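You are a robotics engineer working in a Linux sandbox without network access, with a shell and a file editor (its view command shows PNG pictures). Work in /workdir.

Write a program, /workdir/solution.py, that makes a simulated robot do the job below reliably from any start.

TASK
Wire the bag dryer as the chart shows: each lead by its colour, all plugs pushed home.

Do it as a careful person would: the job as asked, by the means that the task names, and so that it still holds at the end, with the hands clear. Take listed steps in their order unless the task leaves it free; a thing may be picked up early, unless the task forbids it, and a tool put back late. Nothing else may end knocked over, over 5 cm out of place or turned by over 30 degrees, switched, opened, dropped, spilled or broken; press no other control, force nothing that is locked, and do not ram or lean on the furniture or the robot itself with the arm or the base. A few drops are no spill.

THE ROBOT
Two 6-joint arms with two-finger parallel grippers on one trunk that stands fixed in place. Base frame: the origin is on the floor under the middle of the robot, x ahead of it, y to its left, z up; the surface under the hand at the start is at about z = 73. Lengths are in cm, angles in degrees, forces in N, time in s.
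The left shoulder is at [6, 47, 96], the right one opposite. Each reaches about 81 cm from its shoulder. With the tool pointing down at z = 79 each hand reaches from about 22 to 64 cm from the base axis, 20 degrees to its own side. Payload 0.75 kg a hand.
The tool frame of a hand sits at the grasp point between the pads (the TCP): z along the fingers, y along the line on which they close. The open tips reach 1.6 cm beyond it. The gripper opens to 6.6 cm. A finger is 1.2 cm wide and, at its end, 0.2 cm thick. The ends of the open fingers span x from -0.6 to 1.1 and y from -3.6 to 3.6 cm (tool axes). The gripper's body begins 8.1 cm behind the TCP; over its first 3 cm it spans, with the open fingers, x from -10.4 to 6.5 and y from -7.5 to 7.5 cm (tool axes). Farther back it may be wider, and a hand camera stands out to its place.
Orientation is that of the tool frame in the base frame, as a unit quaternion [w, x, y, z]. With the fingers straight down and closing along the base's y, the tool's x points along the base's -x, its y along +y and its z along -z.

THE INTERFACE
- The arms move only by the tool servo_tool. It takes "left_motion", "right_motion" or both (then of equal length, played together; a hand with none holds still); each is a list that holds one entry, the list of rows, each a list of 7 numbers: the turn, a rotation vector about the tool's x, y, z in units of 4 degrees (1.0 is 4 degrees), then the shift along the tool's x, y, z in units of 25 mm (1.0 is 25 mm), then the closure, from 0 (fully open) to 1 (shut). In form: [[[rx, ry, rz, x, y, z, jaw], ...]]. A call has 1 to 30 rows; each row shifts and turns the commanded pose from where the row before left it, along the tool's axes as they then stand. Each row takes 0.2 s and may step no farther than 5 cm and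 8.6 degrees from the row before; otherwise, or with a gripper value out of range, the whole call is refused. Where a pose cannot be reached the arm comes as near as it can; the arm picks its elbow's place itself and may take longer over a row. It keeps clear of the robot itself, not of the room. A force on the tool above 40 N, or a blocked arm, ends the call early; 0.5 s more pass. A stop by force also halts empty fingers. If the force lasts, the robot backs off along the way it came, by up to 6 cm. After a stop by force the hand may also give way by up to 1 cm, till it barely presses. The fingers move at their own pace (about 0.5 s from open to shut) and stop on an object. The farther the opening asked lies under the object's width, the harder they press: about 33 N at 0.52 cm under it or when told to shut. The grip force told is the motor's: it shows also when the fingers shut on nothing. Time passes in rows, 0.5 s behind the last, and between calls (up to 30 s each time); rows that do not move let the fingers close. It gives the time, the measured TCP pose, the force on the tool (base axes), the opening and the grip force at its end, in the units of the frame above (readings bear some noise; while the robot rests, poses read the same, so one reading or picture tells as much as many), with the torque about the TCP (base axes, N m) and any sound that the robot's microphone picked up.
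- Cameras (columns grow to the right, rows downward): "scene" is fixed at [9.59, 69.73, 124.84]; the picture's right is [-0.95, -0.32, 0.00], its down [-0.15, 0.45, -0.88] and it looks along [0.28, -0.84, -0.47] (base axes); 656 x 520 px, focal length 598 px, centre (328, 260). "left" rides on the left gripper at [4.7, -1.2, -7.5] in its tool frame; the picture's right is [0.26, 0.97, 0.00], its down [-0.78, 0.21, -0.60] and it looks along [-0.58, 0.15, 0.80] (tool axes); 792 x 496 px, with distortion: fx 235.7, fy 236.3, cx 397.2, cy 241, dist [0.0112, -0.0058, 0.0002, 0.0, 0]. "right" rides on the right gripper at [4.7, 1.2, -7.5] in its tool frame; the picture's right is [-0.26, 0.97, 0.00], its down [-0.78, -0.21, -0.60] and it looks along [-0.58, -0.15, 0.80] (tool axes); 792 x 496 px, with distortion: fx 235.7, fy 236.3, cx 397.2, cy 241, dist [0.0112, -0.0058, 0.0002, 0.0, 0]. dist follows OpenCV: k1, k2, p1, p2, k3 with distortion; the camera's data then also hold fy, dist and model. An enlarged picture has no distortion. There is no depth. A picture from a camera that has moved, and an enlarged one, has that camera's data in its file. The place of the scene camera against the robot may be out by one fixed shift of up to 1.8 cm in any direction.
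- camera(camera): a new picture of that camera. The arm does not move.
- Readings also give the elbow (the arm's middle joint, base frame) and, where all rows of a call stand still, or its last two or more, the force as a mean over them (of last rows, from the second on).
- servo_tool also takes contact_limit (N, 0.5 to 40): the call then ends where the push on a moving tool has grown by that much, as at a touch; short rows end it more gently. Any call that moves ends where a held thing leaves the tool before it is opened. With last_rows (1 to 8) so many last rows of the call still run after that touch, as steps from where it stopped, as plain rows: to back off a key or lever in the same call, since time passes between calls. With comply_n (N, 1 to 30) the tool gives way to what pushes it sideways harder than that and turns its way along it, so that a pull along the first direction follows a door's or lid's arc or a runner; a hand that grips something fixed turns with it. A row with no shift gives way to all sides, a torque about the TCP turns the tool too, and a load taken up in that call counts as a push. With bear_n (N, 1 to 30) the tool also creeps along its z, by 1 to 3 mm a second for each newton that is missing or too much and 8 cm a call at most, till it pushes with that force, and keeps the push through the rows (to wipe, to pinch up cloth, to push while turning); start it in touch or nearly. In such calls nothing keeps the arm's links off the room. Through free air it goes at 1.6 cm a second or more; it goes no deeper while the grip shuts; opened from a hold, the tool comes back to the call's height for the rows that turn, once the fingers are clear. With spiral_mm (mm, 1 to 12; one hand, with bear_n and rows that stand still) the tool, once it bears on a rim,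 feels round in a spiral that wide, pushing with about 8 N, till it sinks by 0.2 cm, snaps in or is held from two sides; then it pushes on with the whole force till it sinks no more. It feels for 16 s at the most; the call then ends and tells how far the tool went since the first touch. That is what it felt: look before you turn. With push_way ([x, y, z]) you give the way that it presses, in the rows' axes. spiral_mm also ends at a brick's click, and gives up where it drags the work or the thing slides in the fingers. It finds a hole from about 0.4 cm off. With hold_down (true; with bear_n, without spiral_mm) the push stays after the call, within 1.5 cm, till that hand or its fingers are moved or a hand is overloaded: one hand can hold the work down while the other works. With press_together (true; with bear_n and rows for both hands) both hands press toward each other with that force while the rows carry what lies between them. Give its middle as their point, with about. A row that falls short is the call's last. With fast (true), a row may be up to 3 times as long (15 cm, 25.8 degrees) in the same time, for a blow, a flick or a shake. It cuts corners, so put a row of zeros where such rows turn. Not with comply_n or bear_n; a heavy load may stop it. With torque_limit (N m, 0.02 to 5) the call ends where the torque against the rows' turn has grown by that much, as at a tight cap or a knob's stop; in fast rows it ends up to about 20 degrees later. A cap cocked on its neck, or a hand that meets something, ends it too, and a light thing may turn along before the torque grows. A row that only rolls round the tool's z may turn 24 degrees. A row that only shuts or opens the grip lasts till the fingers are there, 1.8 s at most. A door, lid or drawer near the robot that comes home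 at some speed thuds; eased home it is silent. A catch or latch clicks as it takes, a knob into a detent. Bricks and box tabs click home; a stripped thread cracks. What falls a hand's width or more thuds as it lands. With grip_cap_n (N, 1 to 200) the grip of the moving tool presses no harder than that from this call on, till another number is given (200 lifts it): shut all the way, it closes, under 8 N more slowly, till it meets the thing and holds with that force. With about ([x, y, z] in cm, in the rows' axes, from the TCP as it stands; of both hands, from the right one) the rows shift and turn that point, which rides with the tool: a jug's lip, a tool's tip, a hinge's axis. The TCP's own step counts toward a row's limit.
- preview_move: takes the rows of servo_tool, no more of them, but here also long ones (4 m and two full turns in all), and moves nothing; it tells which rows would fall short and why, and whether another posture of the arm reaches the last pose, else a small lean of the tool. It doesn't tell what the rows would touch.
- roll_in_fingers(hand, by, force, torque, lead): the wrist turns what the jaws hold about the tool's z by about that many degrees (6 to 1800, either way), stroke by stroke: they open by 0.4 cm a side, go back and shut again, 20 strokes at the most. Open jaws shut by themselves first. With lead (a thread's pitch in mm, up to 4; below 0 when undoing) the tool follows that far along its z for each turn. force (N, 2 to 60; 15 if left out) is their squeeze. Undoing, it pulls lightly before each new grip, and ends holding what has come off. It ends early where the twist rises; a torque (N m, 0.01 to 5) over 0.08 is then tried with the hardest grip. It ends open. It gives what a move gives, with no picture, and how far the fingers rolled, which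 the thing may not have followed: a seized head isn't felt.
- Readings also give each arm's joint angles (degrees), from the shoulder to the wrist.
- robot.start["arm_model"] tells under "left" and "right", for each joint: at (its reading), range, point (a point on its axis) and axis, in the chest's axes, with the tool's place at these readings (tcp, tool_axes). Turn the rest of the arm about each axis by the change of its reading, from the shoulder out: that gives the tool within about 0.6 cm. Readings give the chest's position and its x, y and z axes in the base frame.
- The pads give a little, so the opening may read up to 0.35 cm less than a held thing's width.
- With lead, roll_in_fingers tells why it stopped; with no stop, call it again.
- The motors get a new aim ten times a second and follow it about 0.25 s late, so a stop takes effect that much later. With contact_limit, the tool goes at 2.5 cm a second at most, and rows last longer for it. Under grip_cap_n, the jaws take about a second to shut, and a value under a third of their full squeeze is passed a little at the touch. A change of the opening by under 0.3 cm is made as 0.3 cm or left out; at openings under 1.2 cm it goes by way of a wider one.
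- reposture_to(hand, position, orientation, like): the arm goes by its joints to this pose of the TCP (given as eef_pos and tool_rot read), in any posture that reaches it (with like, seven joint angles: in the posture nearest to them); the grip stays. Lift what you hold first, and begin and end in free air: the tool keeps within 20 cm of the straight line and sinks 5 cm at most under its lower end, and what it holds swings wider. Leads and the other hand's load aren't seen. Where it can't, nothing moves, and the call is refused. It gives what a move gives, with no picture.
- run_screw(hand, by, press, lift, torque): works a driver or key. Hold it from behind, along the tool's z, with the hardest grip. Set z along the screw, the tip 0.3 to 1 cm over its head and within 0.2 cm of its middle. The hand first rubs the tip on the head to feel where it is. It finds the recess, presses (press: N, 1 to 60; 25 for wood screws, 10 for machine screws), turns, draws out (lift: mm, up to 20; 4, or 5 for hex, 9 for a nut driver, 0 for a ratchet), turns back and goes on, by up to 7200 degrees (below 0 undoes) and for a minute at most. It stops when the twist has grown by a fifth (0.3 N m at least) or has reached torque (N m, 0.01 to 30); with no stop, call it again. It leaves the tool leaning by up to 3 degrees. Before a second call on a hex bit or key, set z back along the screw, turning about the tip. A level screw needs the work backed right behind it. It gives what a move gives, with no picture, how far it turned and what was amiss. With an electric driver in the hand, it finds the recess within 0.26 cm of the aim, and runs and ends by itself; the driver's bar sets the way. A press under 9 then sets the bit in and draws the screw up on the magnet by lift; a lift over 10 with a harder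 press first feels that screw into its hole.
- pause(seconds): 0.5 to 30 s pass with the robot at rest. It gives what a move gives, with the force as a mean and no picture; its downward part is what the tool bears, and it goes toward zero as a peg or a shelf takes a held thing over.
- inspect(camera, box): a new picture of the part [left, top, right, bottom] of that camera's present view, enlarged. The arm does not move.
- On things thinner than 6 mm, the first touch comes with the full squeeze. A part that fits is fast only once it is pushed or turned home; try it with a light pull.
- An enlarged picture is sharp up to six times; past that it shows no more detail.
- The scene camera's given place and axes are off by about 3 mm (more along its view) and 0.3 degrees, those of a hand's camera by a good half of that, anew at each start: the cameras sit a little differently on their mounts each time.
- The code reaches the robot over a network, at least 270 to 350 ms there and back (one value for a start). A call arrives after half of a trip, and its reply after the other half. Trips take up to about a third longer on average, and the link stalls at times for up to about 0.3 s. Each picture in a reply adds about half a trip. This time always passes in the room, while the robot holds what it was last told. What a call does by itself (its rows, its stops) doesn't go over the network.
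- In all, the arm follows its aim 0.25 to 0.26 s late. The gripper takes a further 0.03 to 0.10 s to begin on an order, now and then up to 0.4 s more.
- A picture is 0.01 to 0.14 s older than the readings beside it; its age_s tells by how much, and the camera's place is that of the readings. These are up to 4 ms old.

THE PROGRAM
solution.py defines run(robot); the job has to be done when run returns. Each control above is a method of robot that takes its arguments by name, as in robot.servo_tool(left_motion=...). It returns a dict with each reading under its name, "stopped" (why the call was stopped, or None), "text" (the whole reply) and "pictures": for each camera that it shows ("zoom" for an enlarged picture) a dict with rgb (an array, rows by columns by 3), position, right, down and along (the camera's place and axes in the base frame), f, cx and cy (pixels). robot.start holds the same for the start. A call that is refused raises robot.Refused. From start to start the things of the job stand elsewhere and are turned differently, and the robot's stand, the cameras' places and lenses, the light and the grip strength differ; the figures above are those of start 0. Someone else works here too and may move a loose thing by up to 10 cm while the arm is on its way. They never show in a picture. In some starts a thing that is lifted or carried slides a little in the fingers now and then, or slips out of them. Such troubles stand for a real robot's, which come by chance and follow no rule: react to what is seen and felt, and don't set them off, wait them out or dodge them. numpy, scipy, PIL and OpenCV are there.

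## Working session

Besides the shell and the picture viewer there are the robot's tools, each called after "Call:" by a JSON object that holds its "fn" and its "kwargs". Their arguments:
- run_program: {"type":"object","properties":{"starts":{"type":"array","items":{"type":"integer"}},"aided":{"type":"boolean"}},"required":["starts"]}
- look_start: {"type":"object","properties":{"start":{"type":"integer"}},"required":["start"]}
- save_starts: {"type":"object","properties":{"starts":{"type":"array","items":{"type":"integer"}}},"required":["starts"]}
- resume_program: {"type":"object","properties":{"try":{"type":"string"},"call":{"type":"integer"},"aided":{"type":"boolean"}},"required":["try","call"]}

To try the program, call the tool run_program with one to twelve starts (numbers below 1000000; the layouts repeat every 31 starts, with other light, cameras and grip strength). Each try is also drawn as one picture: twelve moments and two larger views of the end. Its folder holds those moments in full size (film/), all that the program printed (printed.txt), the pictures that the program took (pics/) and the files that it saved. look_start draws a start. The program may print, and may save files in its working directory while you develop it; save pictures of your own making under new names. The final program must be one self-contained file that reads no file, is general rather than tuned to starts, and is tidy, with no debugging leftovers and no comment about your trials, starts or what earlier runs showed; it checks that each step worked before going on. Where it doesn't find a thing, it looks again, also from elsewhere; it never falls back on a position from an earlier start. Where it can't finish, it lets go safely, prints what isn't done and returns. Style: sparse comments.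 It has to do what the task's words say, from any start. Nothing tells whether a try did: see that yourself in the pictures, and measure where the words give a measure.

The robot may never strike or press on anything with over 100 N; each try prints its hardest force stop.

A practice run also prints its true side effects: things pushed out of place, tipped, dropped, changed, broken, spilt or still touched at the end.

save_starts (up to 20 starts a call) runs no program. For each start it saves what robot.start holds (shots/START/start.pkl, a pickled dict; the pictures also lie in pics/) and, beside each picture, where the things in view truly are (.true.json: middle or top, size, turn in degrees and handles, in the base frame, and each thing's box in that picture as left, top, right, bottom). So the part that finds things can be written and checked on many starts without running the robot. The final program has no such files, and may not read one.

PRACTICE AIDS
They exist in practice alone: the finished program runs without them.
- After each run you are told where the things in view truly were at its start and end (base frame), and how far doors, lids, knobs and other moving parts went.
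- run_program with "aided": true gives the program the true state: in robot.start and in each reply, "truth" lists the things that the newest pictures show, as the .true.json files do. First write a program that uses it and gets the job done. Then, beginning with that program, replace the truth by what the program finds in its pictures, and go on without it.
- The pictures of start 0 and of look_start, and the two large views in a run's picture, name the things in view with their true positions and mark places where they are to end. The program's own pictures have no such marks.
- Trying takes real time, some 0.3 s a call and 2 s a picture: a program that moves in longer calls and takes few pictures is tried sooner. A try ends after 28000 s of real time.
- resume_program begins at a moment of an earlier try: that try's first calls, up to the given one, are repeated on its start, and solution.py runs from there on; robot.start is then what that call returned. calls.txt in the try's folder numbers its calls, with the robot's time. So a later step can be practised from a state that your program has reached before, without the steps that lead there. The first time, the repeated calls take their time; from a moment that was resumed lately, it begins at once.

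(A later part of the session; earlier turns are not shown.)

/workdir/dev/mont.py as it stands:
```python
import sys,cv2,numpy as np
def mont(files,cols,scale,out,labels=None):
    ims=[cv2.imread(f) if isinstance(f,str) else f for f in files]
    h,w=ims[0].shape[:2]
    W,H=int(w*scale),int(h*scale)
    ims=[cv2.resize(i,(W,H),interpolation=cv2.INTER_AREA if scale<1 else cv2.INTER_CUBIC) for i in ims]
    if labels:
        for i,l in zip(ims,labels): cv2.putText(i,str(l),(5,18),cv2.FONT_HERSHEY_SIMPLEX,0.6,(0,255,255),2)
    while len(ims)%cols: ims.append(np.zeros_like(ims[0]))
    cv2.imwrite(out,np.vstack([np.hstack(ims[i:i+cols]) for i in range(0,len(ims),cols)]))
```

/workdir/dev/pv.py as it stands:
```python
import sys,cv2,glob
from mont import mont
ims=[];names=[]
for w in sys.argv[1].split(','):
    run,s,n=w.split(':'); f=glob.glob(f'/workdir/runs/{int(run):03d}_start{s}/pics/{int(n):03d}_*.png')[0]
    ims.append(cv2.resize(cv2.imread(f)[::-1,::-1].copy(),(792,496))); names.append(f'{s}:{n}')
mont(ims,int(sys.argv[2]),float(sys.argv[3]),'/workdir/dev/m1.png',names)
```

```bash
cd /workdir; grep -n "click" solution.py; awk '/    def push_home|    def insert|    def push\(|    def seated|    def is_home|    def review/{p=1} p{print NR": "$0}' solution.py | head -190
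```

```text
668:        self.opening, self.fixes, self.clicks = FULL_OPENING, 0, 0
680:        self.clicks += 'snap' in state['text'] or 'click' in state['text']
886:        self.filled, self.clicked, self.home = set(), set(), set()
1041:        """Notes whether the socket's plug is home: it has clicked and stands flush, or goes no farther."""
1042:        if socket in self.clicked:
1289:        """Pushes harder and harder till the plug clicks, then once more to seat it."""
1290:        goal, clicks = hand.pose(), hand.clicks
1293:            heard = hand.clicks > clicks
1299:        if hand.clicks > clicks:
1300:            self.clicked.add(socket)
1311:                if socket in self.clicked:
1355:            self.clicked.discard(socket)
1051:     def review(self):
1052:         """Looks at every plug once more from above; tells whether those taken to be home still are."""
1053:         before = set(self.home)
1054:         for socket in sorted(before, key=socket_y, reverse=self.hand.side == 'left'):
1055:             _, hand, bend, grasp, _ = self.plan(socket_pose(socket), [socket_pose(socket)], True)
1056:             self.use(hand)
1057:             self.travel(hand, shift(-3, 0, 5) @ socket_pose(socket) @ grasp, bend, WIDE_OPENING)
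1058:             self.judge(socket, self.gap(hand, socket))
1059:         return self.home == before
1060: 
1061:     # choosing
1062: 
1063:     def lane_gap(self, socket, plug):
1064:         """How far the plug is from where the lead will hang once it is in this socket."""
1065:         way = np.sign(socket_y(self.partner[socket]) - socket_y(socket))
1066:         lane = np.array([(x, socket_y(socket) + way * max(0, -x - 8) ** 2 / 25, LYING_Z) for x in range(-2, -18, -1)])
1067:         return norm(lane[:, None] - body_line(plug), axis=2).min()
1068: 
1069:     def overhung(self, plug, colour):
1070:         """Whether another lead hangs down from its socket over this place."""
1071:         return plug[0, 3] > -11 and any(self.lane_gap(other, plug) < 1.8 for other in self.filled
1072:                                         if self.colour[other] != colour)
1073: 
1074:     def blockers(self, socket):
1075:         """The sockets whose plugs would come to lie under this socket's lead."""
1076:         return [other for other, plug in self.plugs.items() if self.colour[other] != self.colour[socket]
1077:                 and self.lane_gap(socket, plug) < 2.6 and self.moves[other] < 2 and self.failures[other] < 3]
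1078: 
1079:     def free_places(self, socket):
1080:         """Places near the plug where it could lie clear of the other leads, as (cost, pose), the best first."""
1081:         plug, colour, partner = level(self.plugs[socket]), self.colour[socket], self.partner[socket]
1082:         room, places = room_for(colour, self.leads), []
1083:         far_end = carry(self.plugs.get(partner, socket_pose(partner)), (-4, 0, 0))
1084:         span = 1.35 * abs(socket_y(socket) - socket_y(partner))
1085:         for x, y in product(np.arange(-15.5, -4.4), plug[1, 3] + np.arange(-9, 9.1, 0.75)):
1086:             place = shift(x, y, LYING_Z)
1087:             lead = np.linspace((x, y, LYING_Z), (x - 11, 0.6 * y + 0.4 * plug[1, 3], LYING_Z), 12)
1088:             gaps = [map_at(room, body_line(place)).min() + 0.3]
1089:             gaps += [self.lane_gap(other, place) for other in self.colour if self.colour[other] != colour]
1090:             gaps += [norm(body_line(lying)[:, None] - lead, axis=2).min() - 0.4
1091:                      for other, lying in self.plugs.items() if other != socket]
1092:             crossing = map_at(room, np.linspace(body_line(plug)[2], body_line(place)[2], 20)).min() < 0.3
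1093:             reach = norm(carry(place, (-4, 0, 0)) - far_end)
1094:             cost = 0.08 * distance(place, plug)[0] + 0.02 * distance(place, socket_pose(socket))[0] - min(*gaps, 3.6)
1095:             places.append((cost + 0.4 * crossing + 0.3 * max(0, reach - span, 8 - reach), place))
1096:         places.sort(key=lambda place: place[0])
1097:         return places
1098: 
1099:     def obstruction(self, tool):
1100:         """How deep the gripper would reach into the units, or in under the plugs that are in their sockets."""
1101:         x, y, z = carry(tool, GRIPPER[GRIPPER[:, 2] > 0]).T
1102:         under = [np.minimum(x + 4.3, 3 - abs(y - socket_y(socket))).max() for socket in self.filled if z.min() < 2]
1103:         return max(intrusion(tool), 0, *under)
1104: 
1105:     def plan(self, plug, goals, into_socket, favoured=25):
1106:         """The easiest way to take the plug to one of the goals, as (cost, hand, wrist bend, grasp, goal)."""
1107:         pitches, flips = ((25, 30, 35), (0,)) if into_socket else ((10, 18, 25, 35), (0, 180))
1108:         options = [(np.inf, self.hand, 1, grasp_pose(25), goals[0])]
1109:         for hand, bend, pitch, flip in product(self.hands, (1, -1), pitches, flips):
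1110:             grasp = about_middle(turned(flip)) @ grasp_pose(pitch)
1111:             start = [hand.solve(shift(z=z) @ level(plug) @ grasp, bend) for z in (0, 4)]
1112:             cost = max(map(hand.arm.strain, start)) + 8 * self.obstruction(level(plug) @ grasp)
1113:             cost += abs(pitch - favoured) / 100 - 0.1 * bend + flip / 90
1114:             for goal in goals if cost < np.inf else ():
1115:                 end = [hand.solve(shift(x) @ goal @ grasp, bend) for x in ((0.5, -3) if into_socket else (0,))]
1116:                 strain = max(map(hand.arm.strain, end)) + 8 * intrusion(goal @ about_middle(turned(0, -2)) @ grasp)
1117:                 if strain < np.inf and abs(end[0] - start[0]).max() < 2.4:
1118:                     lever = carry(inv(self.calibration.bench() @ goal), hand.arm.points[0])[1]
1119:                     total = cost + strain + abs(lever) / 40 + abs(angles(goal)).sum() / 30
1120:                     options.append((total, hand, bend, grasp, goal))
1121:         best = min(options, key=lambda option: option[0])
1122:         return best
1123: 
1124:     # handling a plug
1125: 
1126:     def hover(self, hand, socket, bend, grasp):
1127:         """Stands over the plug and measures it; gives how near another lead comes, or None if it needs a new plan."""
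1128:         colour, planned = self.colour[socket], level(self.plugs[socket])
1129:         self.use(hand)
1130:         for _ in range(3):
1131:             due = self.plugs.pop(socket)
1132:             if not self.travel(hand, shift(z=3.5) @ level(due) @ grasp, bend, WIDE_OPENING):
1133:                 raise Trouble('the hand does not get to the plug')
1134:             wide = hand.look()
1135:             hand.fix(wide)
1136:             view = Overview(wide, hand.camera())
1137:             seen, _ = fit_plug(wide, colour, inv(view.camera) @ due, (6, 6, 12, 1, 1, 0.5), 0.8)
1138:             plug, share = self.measure(hand, colour, view.camera @ seen, (3, 3, 3, 0.4, 0.3, 0.4),
1139:                                        (np.eye(4), turned(180) @ shift(LENGTH)), enough=0.95)
1140:             plugs = [plug] if share > 0.55 else self.loose(view, colour, view.plugs(colour))
1141:             plugs = [plug for plug in plugs if distance(plug, due)[0] < 6]
1142:             if not plugs:
1143:                 break
1144:             plug = self.plugs[socket] = raised(plugs[0], 0, LYING_Z - 0.08)
1145:             if (np.array(distance(level(plug), planned)) > (3, 35)).any():
1146:                 return None
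1147:             if share > 0.55 and (np.array(distance(level(plug), level(due))) < (1.2, 15)).all():
1148:                 room = map_at(room_for(colour, view.masks), body_line(plug)).min()
1149:                 return room
1150:         raise Trouble('the plug is not where it was')
1151: 
1152:     def grasp(self, hand, plug, grasp, room, widths=(0.9, 1.45)):
1153:         """Takes hold of the plug, above any cord that lies close beside it; gives its pose in the tool's frame."""
1154:         self.riders.clear()
1155:         hand.opening = WIDE_OPENING if room > 2.2 else NARROW_OPENING
1156:         goal = shift(z=0.35 if room < 1.5 and plug[2, 3] < LYING_Z + 0.2 else 0) @ level(plug) @ grasp
1157:         hand.settle(shift(z=1.4) @ goal, TIPS, (0.3, 0.2, 0.4), 3)
1158:         hand.settle(goal, TIPS, (0.2, 0.25, 0.1), 4)
1159:         miss = (carry(hand.pose(), TIPS) - carry(goal, TIPS)) @ level(plug)[:3, :3]
1160:         if (abs(miss) > (0.5, 0.6, 0.35)).any():
1161:             raise Trouble('the fingers do not get down beside the lead')
1162:         self.origin = hand.pose()
1163:         held = inv(self.origin) @ level(plug) @ turned(0, np.clip(angles(plug)[1], -6, 6))
1164:         width = hand.grip(0)
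1165:         if not widths[0] < width < widths[1]:
1166:             raise Trouble(f'the fingers shut to {width:.1f} cm')
1167:         return shift(y=-carry(held, (-1.5, 0, 0))[1]) @ held
1168: 
1169:     def convey(self, hand, held, *places):
1170:         """Carries the held plug through these poses."""
1171:         postures = [hand.solve(place @ inv(held)) for place in places]
1172:         if any(joints is None for joints in postures):
1173:             raise Trouble('the way is out of reach')
1174:         stopped = hand.drive(*postures, pace=1.2, rest=1)
1175:         if stopped or not hand.holds():
1176:             raise Trouble(stopped or 'the plug has slipped out')
1177: 
1178:     def lift(self, hand, held, toward, height):
1179:         """The first two poses on the plug's way up from the bench."""
1180:         plug = hand.pose() @ held
1181:         back = min(0, -3.2 - plug[0, 3])
1182:         way = (toward[:3, 3] - plug[:3, 3]) / 4
1183:         return shift(back / 2, 0, 1.3) @ plug, raised(shift(way[0], way[1]) @ plug, -3.2, height)
1184: 
1185:     def let_go(self, hand):
1186:         hand.grip(max(2.5, hand.reading('grip_width') + 0.8))
1187:         hand.drive(hand.nearby(shift(z=1.5) @ hand.pose() @ shift(z=-2.5)), pace=1, rest=1)
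1188: 
1189:     def put_back(self, hand):
1190:         """After trouble: takes a plug that is still held back to where it lay, and lets go."""
1191:         if hand.holds() and distance(hand.pose(), self.origin)[0] > 1.5:
1192:             way = (raised(hand.pose(), -6, 0), raised(hand.pose(), -6, CARRY_Z + 1),
1193:                    raised(self.origin, 0, CARRY_Z + 1), shift(z=0.2) @ self.origin)
1194:             postures = [joints for joints in map(hand.solve, way) if joints is not None]
1195:             hand.drive(*postures or [hand.joints], pace=1.2, rest=1)
1196:         if hand.pose()[2, 3] < SAFE_Z - 2:
1197:             self.let_go(hand)
1198: 
1199:     def draw_out(self, socket):
1200:         """Takes the cord where it lies free, and pulls the plug, which the fingers cannot get at, to that place."""
1201:         self.pulls[socket] += 1
1202:         colour, view = self.colour[socket], self.look_down(self.plugs[socket])
1203:         if not view or socket not in self.plugs:
1204:             raise Trouble('the plug is not where it was')
1205:         plug, room, options = self.plugs.pop(socket), room_for(colour, view.masks), []
1206:         cords = [view.cord(colour, plug @ about_middle(turned(turn)), 26) for turn in (0, -15, 15, -35, 35)]
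1207:         for spot in max(([spot for spot in cord if view.shows(colour, spot[:3, 3])] for cord in cords), key=len):
1208:             gap = map_at(room, carry(spot, [(x, 0, 0) for x in (-1, 0, 1)])).min()
1209:             if gap > 1.2:
1210:                 way, far = -spot[:3, 0] - (0.5, 0, 0), distance(spot, plug)[0]
1211:                 pull = shift(*way / norm(way) * np.clip(far, 5, 15))
1212:                 spot = shift(z=CORD_Z - spot[2, 3]) @ spot @ shift(1.5)
1213:                 cost, *how = self.plan(spot, [pull @ spot], False, 10)
1214:                 cramped = 2 * max(0, 2.2 - gap) + 0.3 * max(0, spot[0, 3] + 6) + 3 * self.overhung(spot, colour)
1215:                 options.append((cost + 0.1 * far + cramped, spot, pull, *how))
1216:         if not options:
1217:             raise Trouble('the cord lies free nowhere near the plug')
1218:         cost, spot, pull, hand, bend, grasp, _ = min(options, key=lambda option: option[0])
1219:         self.use(hand)
1220:         if cost > 11 or not self.travel(hand, shift(z=3.5) @ spot @ grasp, bend, NARROW_OPENING):
1221:             raise Trouble('the plug cannot be reached')
1222:         hand.fix(hand.look())
1223:         self.grasp(hand, spot, grasp, 2, (-1, 0.95))
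1224:         lifted = shift(z=1.2) @ hand.pose()
1225:         hand.drive(hand.nearby(lifted), hand.nearby(pull @ lifted), pace=1, rest=1, contact_limit=22)
1226:         self.let_go(hand)
1227:         self.look_down(spot)
1228: 
1229:     def move_aside(self, socket):
1230:         """Lays the plug down where it is clear of the other leads and points at the units."""
1231:         heading = angles(self.plugs[socket])[0]
1232:         for _, place in self.free_places(socket)[:60:10]:
1233:             goals = [place @ turned(heading * share) for share in ((0, 0.3, 0.55) if abs(heading) > 60 else (0,))]
1234:             cost, hand, bend, grasp, place = self.plan(self.plugs[socket], goals, False, 15)
1235:             if cost < (5 if self.pulls[socket] < 2 else 10):
1236:                 break
1237:         else:
1238:             if self.pulls[socket] < 5:
1239:                 return self.draw_out(socket)
1240:             raise Trouble('the plug cannot be reached')
```

```bash
cd /workdir; ls runs/028_start860023/pics | grep png | tr '\n' ' '; echo; awk '{printf "%s:%s:%s ", $1,$2,substr($4,1,3)}' runs/028_start860023/calls.txt | cut -c1-2600
```

```text
000_left.png 000_right.png 000_scene.png 004_left.png 006_left.png 009_left.png 014_right.png 015_zoom.png 018_right.png 019_zoom.png 022_right.png 023_zoom.png 027_right.png 031_left.png 035_right.png 037_right.png 040_right.png 041_zoom.png 047_right.png 048_zoom.png 063_right.png 064_zoom.png 076_right.png 077_zoom.png 100_right.png 101_zoom.png 105_right.png 107_right.png 108_zoom.png 114_right.png 115_zoom.png 131_right.png 133_zoom.png 136_right.png 140_left.png 142_left.png 145_left.png 146_zoom.png 151_left.png 153_zoom.png 169_left.png 170_zoom.png 174_left.png 179_left.png 180_zoom.png 187_left.png 188_zoom.png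 205_left.png 206_zoom.png 212_left.png 214_left.png 216_left.png 217_zoom.png 224_left.png 225_zoom.png 242_left.png 243_zoom.png 247_left.png 249_left.png 251_left.png 252_zoom.png 258_left.png 259_zoom.png 280_left.png 281_zoom.png 284_left.png 287_left.png 288_zoom.png 299_left.png 302_left.png 304_left.png 305_zoom.png 311_left.png 312_zoom.png 329_left.png 330_zoom.png 333_left.png 336_left.png 337_zoom.png 342_left.png 343_zoom.png 358_left.png 359_zoom.png 364_left.png 365_zoom.png 370_left.png 371_zoom.png 373_left.png 374_zoom.png 376_left.png 377_zoom.png 379_left.png 380_zoom.png 382_left.png 383_zoom.png 386_right.png 387_zoom.png 390_right.png 391_zoom.png 
1:3.3:ser 2:6.6:ser 3:7.0:cam 4:11.1:ser 5:11.6:cam 6:14.6:ser 7:15.0:cam 8:16.6:ser 9:20.9:ser 10:24.2:ser 11:24.6:cam 12:26.3:ins 13:29.2:ser 14:29.5:cam 15:30.9:ins 16:34.1:ser 17:34.5:cam 18:35.9:ins 19:38.2:ser 20:40.3:ser 21:40.8:cam 22:44.9:ser 23:47.6:ser 24:48.0:cam 25:51.3:ser 26:54.7:ser 27:55.2:cam 28:58.1:ser 29:58.5:cam 30:61.8:ser 31:62.1:cam 32:62.9:ins 33:64.2:ser 34:65.2:ser 35:66.5:ser 36:71.8:ser 37:72.2:cam 38:72.8:ins 39:74.1:ser 40:75.2:ser 41:76.4:ser 42:77.5:ser 43:78.7:ser 44:80.1:ser 45:81.6:ser 46:83.0:ser 47:84.5:ser 48:87.1:ser 49:89.6:ser 50:89.9:cam 51:90.5:ins 52:91.9:ser 53:93.0:ser 54:94.2:ser 55:95.7:ser 56:97.2:ser 57:98.7:ser 58:100.2:ser 59:102.6:ser 60:105.1:ser 61:105.5:cam 62:106.1:ins 63:107.4:ser 64:108.6:ser 65:109.7:ser 66:111.2:ser 67:112.7:ser 68:114.1:ser 69:115.6:ser 70:116.9:ser 71:118.5:ser 72:120.1:ser 73:121.6:ser 74:122.8:ser 75:124.2:ser 76:125.4:ser 77:126.7:ser 78:129.9:ser 79:131.2:ser 80:133.3:ser 81:133.7:cam 82:134.4:ins 83:136.0:ser 84:138.5:ser 85:138.9:cam 86:142.7:ser 87:143.0:cam 88:143.8:ins 89:145.1:ser 90:146.1:ser 91:147.4:ser 92:151.5:ser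 93:151.9:cam 94:152.5:ins 95:153.8:ser 96:154.9:ser 97:156.0:ser 98:157.6:ser 99:159.1:ser 100:160.6:ser 101:162.0:ser 102:163.3:ser 103:164.9:ser 104:166.3:ser 105:168.4:ser 106:169.5:ser 107:171.6:ser 108:171.9:cam 109:172.6:ins 110:174.1:ser 111:177.0:ser 112:177.3:cam 113:181.3:ser 114:184.6:ser 115:185.1:cam 116:188.6:ser 117:189.0:cam 118:193.1:ser 119:193.4:cam 120:194.1:ins 121:195.5:ser 122:196.5:ser 123:197.8:ser 124:202.9:ser 125:203.3:cam 126:203.9:ins 127:205.2:ser 128:206.3:ser 129:207.3:ser 130:208.6:ser 131:209.9:ser 132:211.3:ser 133:212.8:ser 134:214.2:ser 135:215.6:ser 136:216.9:ser 137:218.2:ser 138:220.4:ser 139:221.8:ser 140:223.8:ser 141:224.2:cam 142:224.8:ins 143:226.5:ser 144:229.0:ser 145:229.5:cam 146:231.4:ser 147:235.9:rep 148:240.1:ser 149:240.5:cam 150:241.3:ins 151:242.8:ser 152:243.9:ser 153:244.9:ser 154:246.0:ser 155:247.3:ser 156:252.2:ser 157:252.6:cam 158:253.2:ins 159:254.5:ser 160:255.7:ser 161:256.8:ser 162:257.9:ser 163:259.1:ser 164:260.4:ser 165:261.7:ser 166:262.9:ser 167:264.2:ser 168:265.6:ser 169:266.9:ser 170:268.6:ser 171:270.0:ser 172:272.0:ser 173:272.5:cam 174:273.1:ins 175:274.7:ser 176:278.3:ser 177:282.9:rep 178:284.6:ser 179:284.9:cam 180:288.2:ser 181:288.5:cam 182:291.7:ser 183:292.0:cam 184:292.8:ins 185:294.2:ser 186:295.4:ser 187:296.5:ser 188:297.8:ser 189:301.9:ser 190:302.3:cam 191:303.0:ins 192:304.2:ser 193:305.4:ser 194:306.4:ser 195:307.6:ser 196:308.7:ser 197:310.2:ser 198:311.9:
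```

```bash
cd /workdir; sed -n 1022,1050p solution.py; sed -n 1250,1375p solution.py
```

```text
        """The plug's pose from a close look, and how well that is borne out; it may have made one of the moves."""
        close, best = hand.zoom(body_line(plug)[1], 4), (plug, 0)
        for move in moves:
            seen, share = fit_plug(close, colour, inv(hand.camera()) @ plug @ move, slack, 0.3, held)
            if share > best[1] + 0.04:
                best = hand.camera() @ seen, share
            if share > enough:
                break
        return best

    def gap(self, hand, socket):
        """How far the plug stands out of its socket; None if it is not seen there."""
        if not hand.fix(hand.look()):
            return None
        plug, share = self.measure(hand, self.colour[socket], socket_pose(socket), (10, 0.7, 0.7, 0.6, 0.1, 0.07),
                                   [shift(x) for x in (0, -0.35, -0.7, -1.05)])
        return -plug[0, 3] if share > 0.45 else None

    def judge(self, socket, gap):
        """Notes whether the socket's plug is home: it has clicked and stands flush, or goes no farther."""
        if socket in self.clicked:
            limit = 0.13 if self.pushes[socket] < 2 else 0.25
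        else:
            limit = -1 if self.pushes[socket] < 3 else 0.1
        if gap is not None and gap < limit:
            self.home.add(socket)
        else:
            self.home.discard(socket)

        self.convey(hand, held, *self.lift(hand, held, place, 2.5), shift(z=2) @ place, shift(z=0.7) @ place)
        hand.settle(shift(z=0.08) @ place @ inv(held), carry(held, (-1.5, 0, 0)), (0.6, 0.6, 0.15), 3)
        self.let_go(hand)
        self.plugs[socket] = place
        self.survey(hand)

    def in_fingers(self, hand, colour, held):
        """The held plug's pose in the tool's frame, as the camera sees it; it may have slid."""
        hand.fix(hand.look())
        due = hand.pose() @ held
        plug, share = self.measure(hand, colour, due, (1, 3, 1, 0.1, 0.15, 0.1), held=True)
        slid = carry(inv(due) @ plug, (-1.5, 0, 0)) + (1.5, 0, 0)
        if share < 0.5 or norm(slid[::2]) > 0.2 or distance(plug, due)[1] > 3:
            slips = [shift(x, 0, z) for x, z in product((0, -0.5, 0.5), repeat=2)]
            slips += [about_middle(turned(0, pitch)) for pitch in (-12, 12, -24, 24)]
            plug, share = self.measure(hand, colour, due, (1.2, 10, 1.2, 0.7, 0.2, 0.7), slips, True)
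        if share < 0.35 or not hand.holds():
            raise Trouble('the plug is not seen in the fingers')
        return inv(hand.pose()) @ plug

    def enter(self, hand, goal, tip):
        """Brings the pin's tip to the socket's mouth and pushes lightly; tells whether it goes in."""
        def miss():
            return carry(hand.pose(), tip) - carry(goal, tip)

        for depth in (-0.85, -0.45, -0.3, -0.15):
            hand.nudge(shift(depth) @ goal, tip)
            if depth > -0.5 and norm(miss()[1:]) < 0.07:
                break
        hand.nudge(shift(0.18) @ goal, tip)
        for force in (3, 6, 9, 12):
            if norm(miss()[1:]) > 0.25:
                break
            hand.press(goal, tip, force)
            if miss()[0] > 0.42 and norm(miss()[1:]) < 0.25:
                return True
        return False

    def push_home(self, hand, socket, tip):
        """Pushes harder and harder till the plug clicks, then once more to seat it."""
        goal, clicks = hand.pose(), hand.clicks
        self.pushes[socket] += 1
        for force in (10, 13, *range(16, 31 if self.pushes[socket] > 1 else 27, 2)):
            heard = hand.clicks > clicks
            hand.press(goal, tip, force)
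            off = carry(hand.pose(), tip) - (PIN[self.colour[socket]], *carry(goal, tip)[1:])
            if heard or off[0] > 0.4 or abs(off[2]) > 0.3 or norm(hand.force()) > 34:
                break
        hand.press(hand.pose(), tip, 0)
        if hand.clicks > clicks:
            self.clicked.add(socket)

    def insert(self, hand, socket, held, home):
        colour, pin = self.colour[socket], PIN[self.colour[socket]]
        for aside in ((0, 0), (0, 0), (0, 0.12), (0, -0.12), (0.12, 0), (-0.12, 0)):
            held = self.in_fingers(hand, colour, held)
            goal, tip = shift(-pin, *aside) @ home @ inv(held), carry(held, (pin, 0, 0))
            if intrusion(home @ inv(held)) > 0.15 or distance(goal, hand.pose())[1] > 20:
                raise Trouble('the plug sits badly in the fingers')
            if self.enter(hand, goal, tip):
                self.push_home(hand, socket, tip)
                if socket in self.clicked:
                    return
                held = self.in_fingers(hand, colour, held)
                if (hand.pose() @ held)[0, 3] > 0.3 - pin and abs(angles(hand.pose() @ held)[1]) < 15:
                    return
            else:
                hand.press(goal, tip, 0)
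            hand.drive(hand.nearby(shift(-1.6) @ goal, tip), hand.nearby(shift(-1.3) @ goal, tip), pace=0.7, rest=1)
        raise Trouble('the pin does not find the socket')

    def connect(self, socket):
        homes = [socket_pose(socket) @ turned(roll=roll) for roll in (0, -10, 10, -20, 20)]
        pitch = 35 if self.failures[socket] % 2 else 25
        cost, hand, bend, grasp, home = self.plan(self.plugs[socket], homes, True, pitch)
        blocked = self.obstruction(level(self.plugs[socket]) @ grasp) > 0.4
        if (cost > 8 or blocked) and self.moves[socket] < 4 or cost == np.inf:
            return self.move_aside(socket)
        room = self.hover(hand, socket, bend, grasp)
        if room is None:
            return
        if (room < 1.5 or self.failures[socket] > self.moves[socket] + 1) and self.moves[socket] < 3:
            return self.move_aside(socket)
        held = self.grasp(hand, self.plugs[socket], grasp, room)
        del self.plugs[socket], self.pushes[socket]
        ready = shift(-PIN[self.colour[socket]] - 1.3) @ home
        self.convey(hand, held, *self.lift(hand, held, ready, CARRY_Z), shift(-1.2, 0, CARRY_Z - SOCKET_Z) @ ready,
                    shift(-1.2, 0, 0.2) @ ready, ready)
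        self.insert(hand, socket, held, home)
        self.filled.add(socket)
        self.let_go(hand)
        self.judge(socket, self.gap(hand, socket))
        if socket in self.home and len(self.filled) < len(self.colour):
            self.survey(hand)

    def reseat(self, socket):
        """Looks at a plug that was left in its socket, and pushes it home if it is not."""
        _, hand, bend, grasp, home = self.plan(socket_pose(socket), [socket_pose(socket)], True)
        self.use(hand)
        for away in (shift(-2, 0, 3), shift(-4, 0, 5), shift(-1.5, 0, 2), shift(-6, 0, 8)):
            gap = self.gap(hand, socket) if self.travel(hand, away @ home @ grasp, bend, NARROW_OPENING) else None
            if gap is not None:
                break
        else:
            self.filled.discard(socket)
            self.clicked.discard(socket)
            raise Trouble('the plug is not in its socket')
        self.judge(socket, gap)
        if socket not in self.home:
            held = self.grasp(hand, shift(-gap) @ home, grasp, 2)
            self.push_home(hand, socket, carry(held, (PIN[self.colour[socket]], 0, 0)))
            self.let_go(hand)
            self.judge(socket, self.gap(hand, socket))
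        if socket not in self.home:
            raise Trouble('the plug does not go home')

    # the whole

    def next_step(self):
        """What to do next, as (action, socket); None where nothing is left that can be done."""
        due = [socket for socket in self.colour if socket not in self.home and self.failures[socket] < TRIES]
        for socket in due:
            if socket in self.filled:
                return self.reseat, socket
        views = self.search()
        for socket in due:
```

```bash
cd /workdir/dev; python3 pv.py 28:860023:41,28:860023:48,28:860023:64,28:860023:77,28:860023:101,28:860023:387 3 0.66
```

```text
(no output)
```

View /workdir/dev/m1.png

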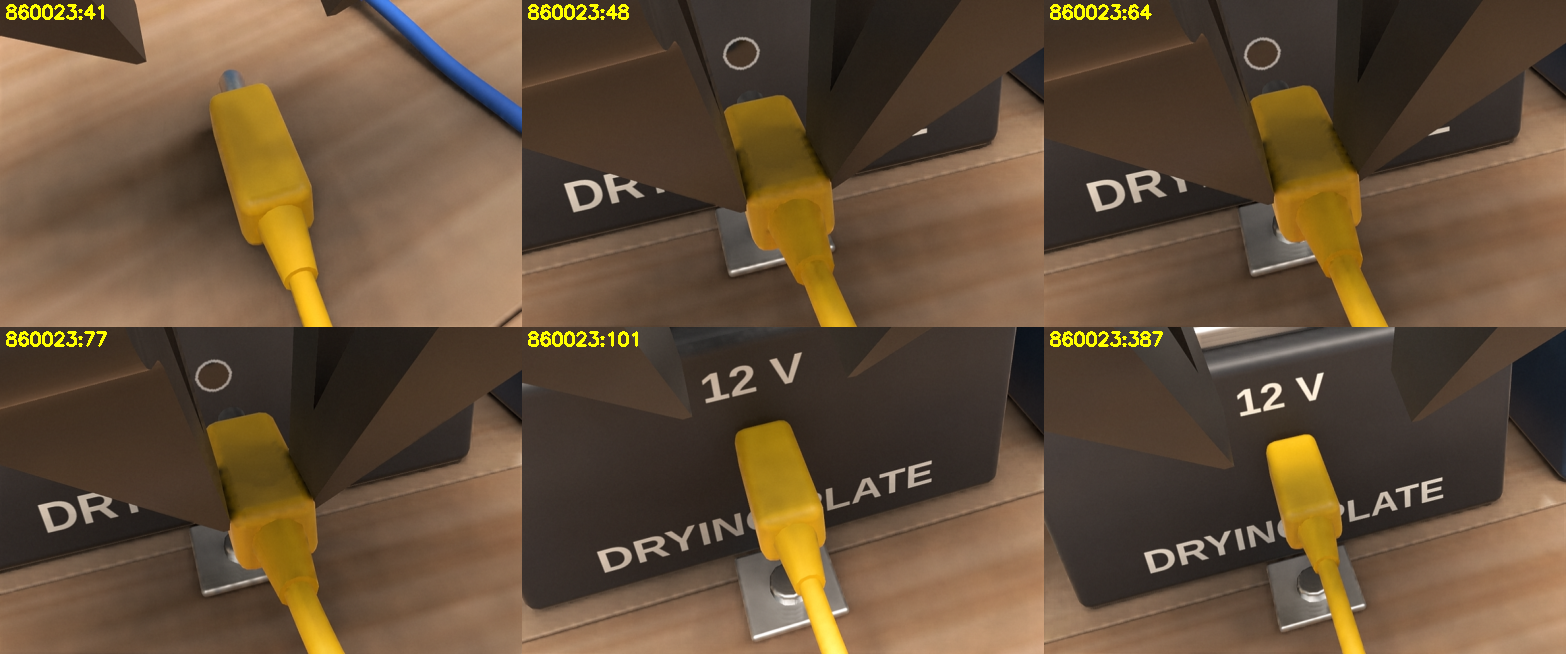

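```bash
cd /workdir; cmp solution.py dev/old/final_v6.py && cmp solution.py runs/029_start240198/solution.py && echo "same as the file that was tried"; python3 -m py_compile solution.py && echo compiles; grep -nE "^import|^from" solution.py; echo "-- file access / aids / prints:"; grep -nE "open\(|imread|imwrite|np\.load|np\.save|pickle|truth|sleep|print\(" solution.py; echo "-- comments:"; grep -nE "#" solution.py | cut -c1-150; sed -n 1,8p solution.py | cut -c1-160; tail -32 solution.py; grep -L "All plugs are home" runs/02[789]_start*/printed.txt; grep -v "All plugs are home" runs/02[789]_start*/printed.txt
```

```text
same as the file that was tried
compiles
7:import base64
8:from collections import Counter
9:from contextlib import suppress
10:from functools import lru_cache
11:from itertools import islice, product
13:import cv2
14:import numpy as np
15:from numpy.linalg import inv, norm
16:from scipy.spatial.transform import Rotation
-- file access / aids / prints:
1397:                print(f'{self.colour[socket]} plug for {socket}: {trouble}')
1421:        print(f'Stopped: {trouble}')
1426:    print('Not done: no plug is home in ' + ', '.join(undone) if undone else 'All plugs are home.')
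-- comments:
19:# ---------------------------------------------------------------- geometry
78:# ---------------------------------------------------------------- the front panels
81:# name: (y of the middle, grey of the paint, grey of the print, half length of the name)
84:# name: (unit, y from the unit's middle, radius of the bore)
263:# ---------------------------------------------------------------- the chart
312:# ---------------------------------------------------------------- the plugs
314:# A plug's frame lies in the middle of its body's front face, x along the pin.
318:# weights on log red, green and blue that set each colour off against the bench and the fingers
430:# ---------------------------------------------------------------- the bench from above
539:# ---------------------------------------------------------------- the arms
543:# per joint: how far it trails its aim through friction, and its stiffness in N cm a radian
788:        # The soft waist may be wound up only so far; beyond that the socket has to bear a push from the side.
837:# ---------------------------------------------------------------- the job
841:# the gripper's outer points in the tool frame, from the fingertips back
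845:# places to look from, as x, y, z, yaw and pitch of the left hand; the right hand mirrors them
883:        # per socket: its lead's colour, the socket at the lead's other end, the loose plug meant for it,
884:        # and the sockets whose leads lie over that plug's
889:    # moving the empty hands
933:    # looking
978:            # The foot of a panel can pass for a plug, so a known plug that is out of view goes before that.
1061:    # choosing
1124:    # handling a plug
1247:        # A plug that rests on a cord may lie on its edge, and is wider then.
1366:    # the whole
1429:# The lettering of the front panels, a 1-bit picture with 0.2 mm per pixel.
"""Wires the bag dryer as its chart shows.

Lengths are in cm. The bench frame has its origin at the foot of the timer's front panel, x into the
units, y to the left and z up. The arms' readings are too coarse for the sockets, so each hand camera
finds its own place from the print on the front panels, and the plugs are measured in the same pictures.
"""
import base64
from collections import Counter
ubSi0h+HfmzoqJ+Nc3m5RqGy2kBREWu/9ZUGoYk7zD1Tap3qZKAsKMSOQm2lqaXzii5TkIFoQpoXmm/QOvEZiWJvAmfCKnUrqltap1sTUwcDmz0a1rRO
8mahdsJZP0wxLW9taG6qpaGl8NbQPClscDyueFBvONHohQddC40MulxmpTXQgCeNRPFpapjprTHnaA1kyJ4aG8rCQgHhk5C42Hms1O7TOheu+El7Qcd9
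aiq1QqFxDzsU29iGhmtq5pN0nJnqeIrqhvYJhx5bFLpr47vL76rpXy+ifaVYDLE138qcCzquaUfUSWm6KBI41DFSmmqRoAvGTOmx3mSegcTeUsfVQ+hI
lAJCLu8qNH6isUPmEu91TuMufZdXlKu2XWipz4VObyot9XWh+PVTS1VDzZRa6tY0XtB0g6o1hZQ1saFhRX1L0wWduIBxCteBkNDhc2xoUE1pYop5zvm6
TaNEpHmHzvs0bNGo1jRJOaz0l1CplMOl5uCpC43ldaF6oalMhxD1tBS3pmaVwjo3dIiV2iN03qRU//HUlsrrQvuW6pqvHEzx1JbqtEv7Wpr6Q9RvUY7+
eGpL+1Xx71raSfHHNodmmnJbmiJV/UtaooRUOm7pAn3KIGUYx5HdBZ24DKc1TYpik6uUx5FtlFCFZo75hcbTdC6Ux1rUkjZ0FUyxp7DQsVLPI3N/QeeW
2pZKw8H9pg063qBR+hKSoeNCY18yGKlGOqqGciHtImaChu/1ytMWBHj9eVZ/lukJnBrrPHQLv1bDpJ+xdxV46elxPI7/0bAlqbLOXOdr7+2q4qkT19HW
pNHhNBntlHJl5kHPNQC20/e8wsEDGKR2srRIqrmpGyT80D+5sz6UBpYn9yhA0fQ8/I/m4Q2/TrMs+5R6PTLgqJQ3XPDcTqHumnolowaFD5Y2LFnuMdCM
ElOzRWeiEw04gNLWIemn8DzWPuUT/egX2uHGK96SkUOh1DtJQ01h3KBAvVJvcEAINBOdaIUHotAolHp+GPvKxA82wpy4c0ups8m9C1Opp8XzWlawESaK
HQraCmZhJBu0TOBR6yn03TXVlC9mTXl5nppAoXaD9kLpHKSTpp0j36g1/Wm+op1Q2mhgpxFpSYuWDlvUMU2G6DuvQ3m9oXmDKqHY/8QLfjdvU5wy3qN5
JPrTJu3SLh1n2moE9G2g/SCFDoX2QpsiAadjkfBUu+G7IjUNDYXyrqu6NUroRAt5TH+MKyqlqY8N9Q3lPSVUhOyKQiEptEt36VMiani7VKl0t6jDeoAX
LJQ2fCxVndr2HaoKdXlNJ6Eq79DIXQSib1eUw5qmOZqNFKaYwaNYGL69pc06hcrqW9kns8pX2sk5y7Ie0PEjJmqhcaFuqzRN5ooaodMdSt+nUPMcSs+Y
ro5ONluUKt0Qr+gwN4uMPGDbrOq6oUOmqn6AUoApa0BC9RUd92leKIyHdLqiXrbErSIiBtOuoT1OSEkyVWon2SbWUsPUramr461dmmibGcX6QrtMk465
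Uswh62QD2FKauLmiRfMVDXqhmEK50otGkgJMoaq0fQ313FcXGpummb5ZSy1PITRUbdHpklrqEGTV0M+5LHmtKPXwTVhR2WG5pvGSRh5XxIWOtGF7XtF0
RXtKDctL19ioOMOFQbpcZb5g4l11xqnVtoft3Sbzo+/7OF56/OG5+cVkWqPk0GC40Pa7lGuZdD+wlPJ8NdSokbv37TL+NfVl0hhPoxnOudAut/sOruks
lJommaVvqd+nZYKKGokNOu/TMm1GF99jcMZN6wsN9ynGNOj3YVRd0bhPs9DMoy3ayM+Utj7vJTHuoRWKH4YnF8rP3aB4m4gzPMsIjUsSameaUcE2acy7
VFc6URsGiQz9PF/psE97oZpPwyHRiup92lVKP1e0v08HWlaHkeEVdadono7QXjIHG1841frh3+kkNZV+uaA3Mqel08jU3acB85IpbW2ETxu+5JbuZs5S
6VoKRArijSJBlWpNDVIOAh2XsHsBRqiZjS8U6tHzfvG/pgHoU6W36+t8h4ajyQRRyecfWzrfjRJChzDCUCs19EZElDK8QWmz17JL9KpI4E1aLY1APyS1
BBh1o9Jd04+yZNHdajiwr+RbqqN1h6n1bfFHOi500geo1NcL6vob3xW3AbQ0Af1XqLTbbekaygEGZ+xMPkjtXNa3aUPXBVW7+dpQDqZX1Pq7ySQhvCM6
N3S+m6/ScHS0zN/Qcb5Rmry0dB7vO+loc0FDTdgtwwNuN66N5EJBfEX0VtPMuyWgaR5pOhSp51fuUsfdK8vVuqVPmHTpZlXPcvcXVmu88XJF881uCIcZ
rtZEp4XeCeF1v4eiO5lWdLe5yrKzLkdZbtmg0y6tI0zZBcNL5qakcLdDDU+I5Py3b2kueP3qa0XbYtyj8/84/u+Ob1ZVaDrKBs9bnXDi2FIQjnyvit7v
PJTKht3KWGYFaVBGa1F52O+yyGFxpJEWasptLvcpRxXeoSfLWP4Y7Xm/r+NVeh5ZzceoLrRL9BU73LJM9G4yYaNCM/BCe9ooTbvQd1vxGs2A4rJVl3l7
Nm6HYKry7Ww1/5hppz+e2HMe9Ucp3Rjb0FBvc7lHvwH6hmmdrT1If0fTCUit0zIpfJCqLfp0guIK1+hoMX+5u+AgxW2L0/ASmhfqz1EqvIZuWTUnac/U
vIBSJ/lllBcGZsyis5R7wS+i1OXUL6JUpYG60/nKPRMd7HnKXSm6leYs5Q7cQk/UHO5x9rHMm2eJUwco9667mNQSJY5SCrd0RwPf69Llo5T3dtKNU3wL
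n+LoeIDKXTNZ9vjqKHHqJOUxrKXxwz1qgmpvIuW/hGC5a3tHwpkyCrdlDtHLn364Q/FemHI/Z5m5lBtWTlAed5lyG+p5qvmGFWqlT1L+EzN08a/vJ5Pl
ZDL+0Q18HL/JQ6ZHymJu6RjuzXKuOsSy75bNUOYZx3xX8p8GKsuX5b5z3iN+LyLmsg5Topo7Sk0u6zBJJu68fIH7qZTDsv60bKLuDlC5UFlbrourB2i/
fMe6d0uev0d1Qye1Wki+n8CZJ7ai4ftb3h+mptCZ7m+BgmCTvOVdGrOs/tCfPhgT7dxXPOK619BZmcRjGqXwHqFeqKO20gah4wHqLin3Z+zzfaqEcmMz
lq6Q/XiXvlr+GISMG5nmt/lAVd+i3UnqW6pfSvt0hpa/hkHTm/pFdCQaz9AyS2h568sZqpnyrVzmJVRu953PUJ527OTOv1PUZIlJ+A7Wn6E2L71ivAnr
BOWFE6HQIT5Ou+bGZFrhOE77Gn8n/iMex6muUX+WG/QO06G2NUE2Nx+mRsphL1NeJ6gtzbnluw5O0BoBDd/3cJx2da0SFwZO0b6uVaKhtRJ3kOo6j0b0
xpLpFR3qPJqmjQY3VvQuqanXd5pKN0n7F9BUum6nqY2lBThNJW9e8KlySytvduONMEczp9JYlpkOF4m+hP4k4e14QezlU8fs7HFK30nLsrlZ7gw80uWS
v8vANx6eoIZ7eIXWjt55umz7O02bmwrP0qUXfprSfSQvpKYU3cOZ05ftEKVsNH8x43H85o7/AiXQlMRVjzKFAAAAAElFTkSuQmCC
"""
runs/027_start580241/printed.txt:blue plug for blower: the plug sits badly in the fingers
runs/028_start409273/printed.txt:white plug for 2: the fingers do not get down beside the lead
runs/028_start409273/printed.txt:white plug for 2: the fingers do not get down beside the lead
runs/028_start680011/printed.txt:blue plug for 4: the plug is not where it was
runs/028_start680011/printed.txt:blue plug for 4: the plug is not where it was
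runs/028_start680011/printed.txt:blue plug for 4: the plug is not where it was
runs/028_start680011/printed.txt:blue plug for 4: the plug is not where it was
```

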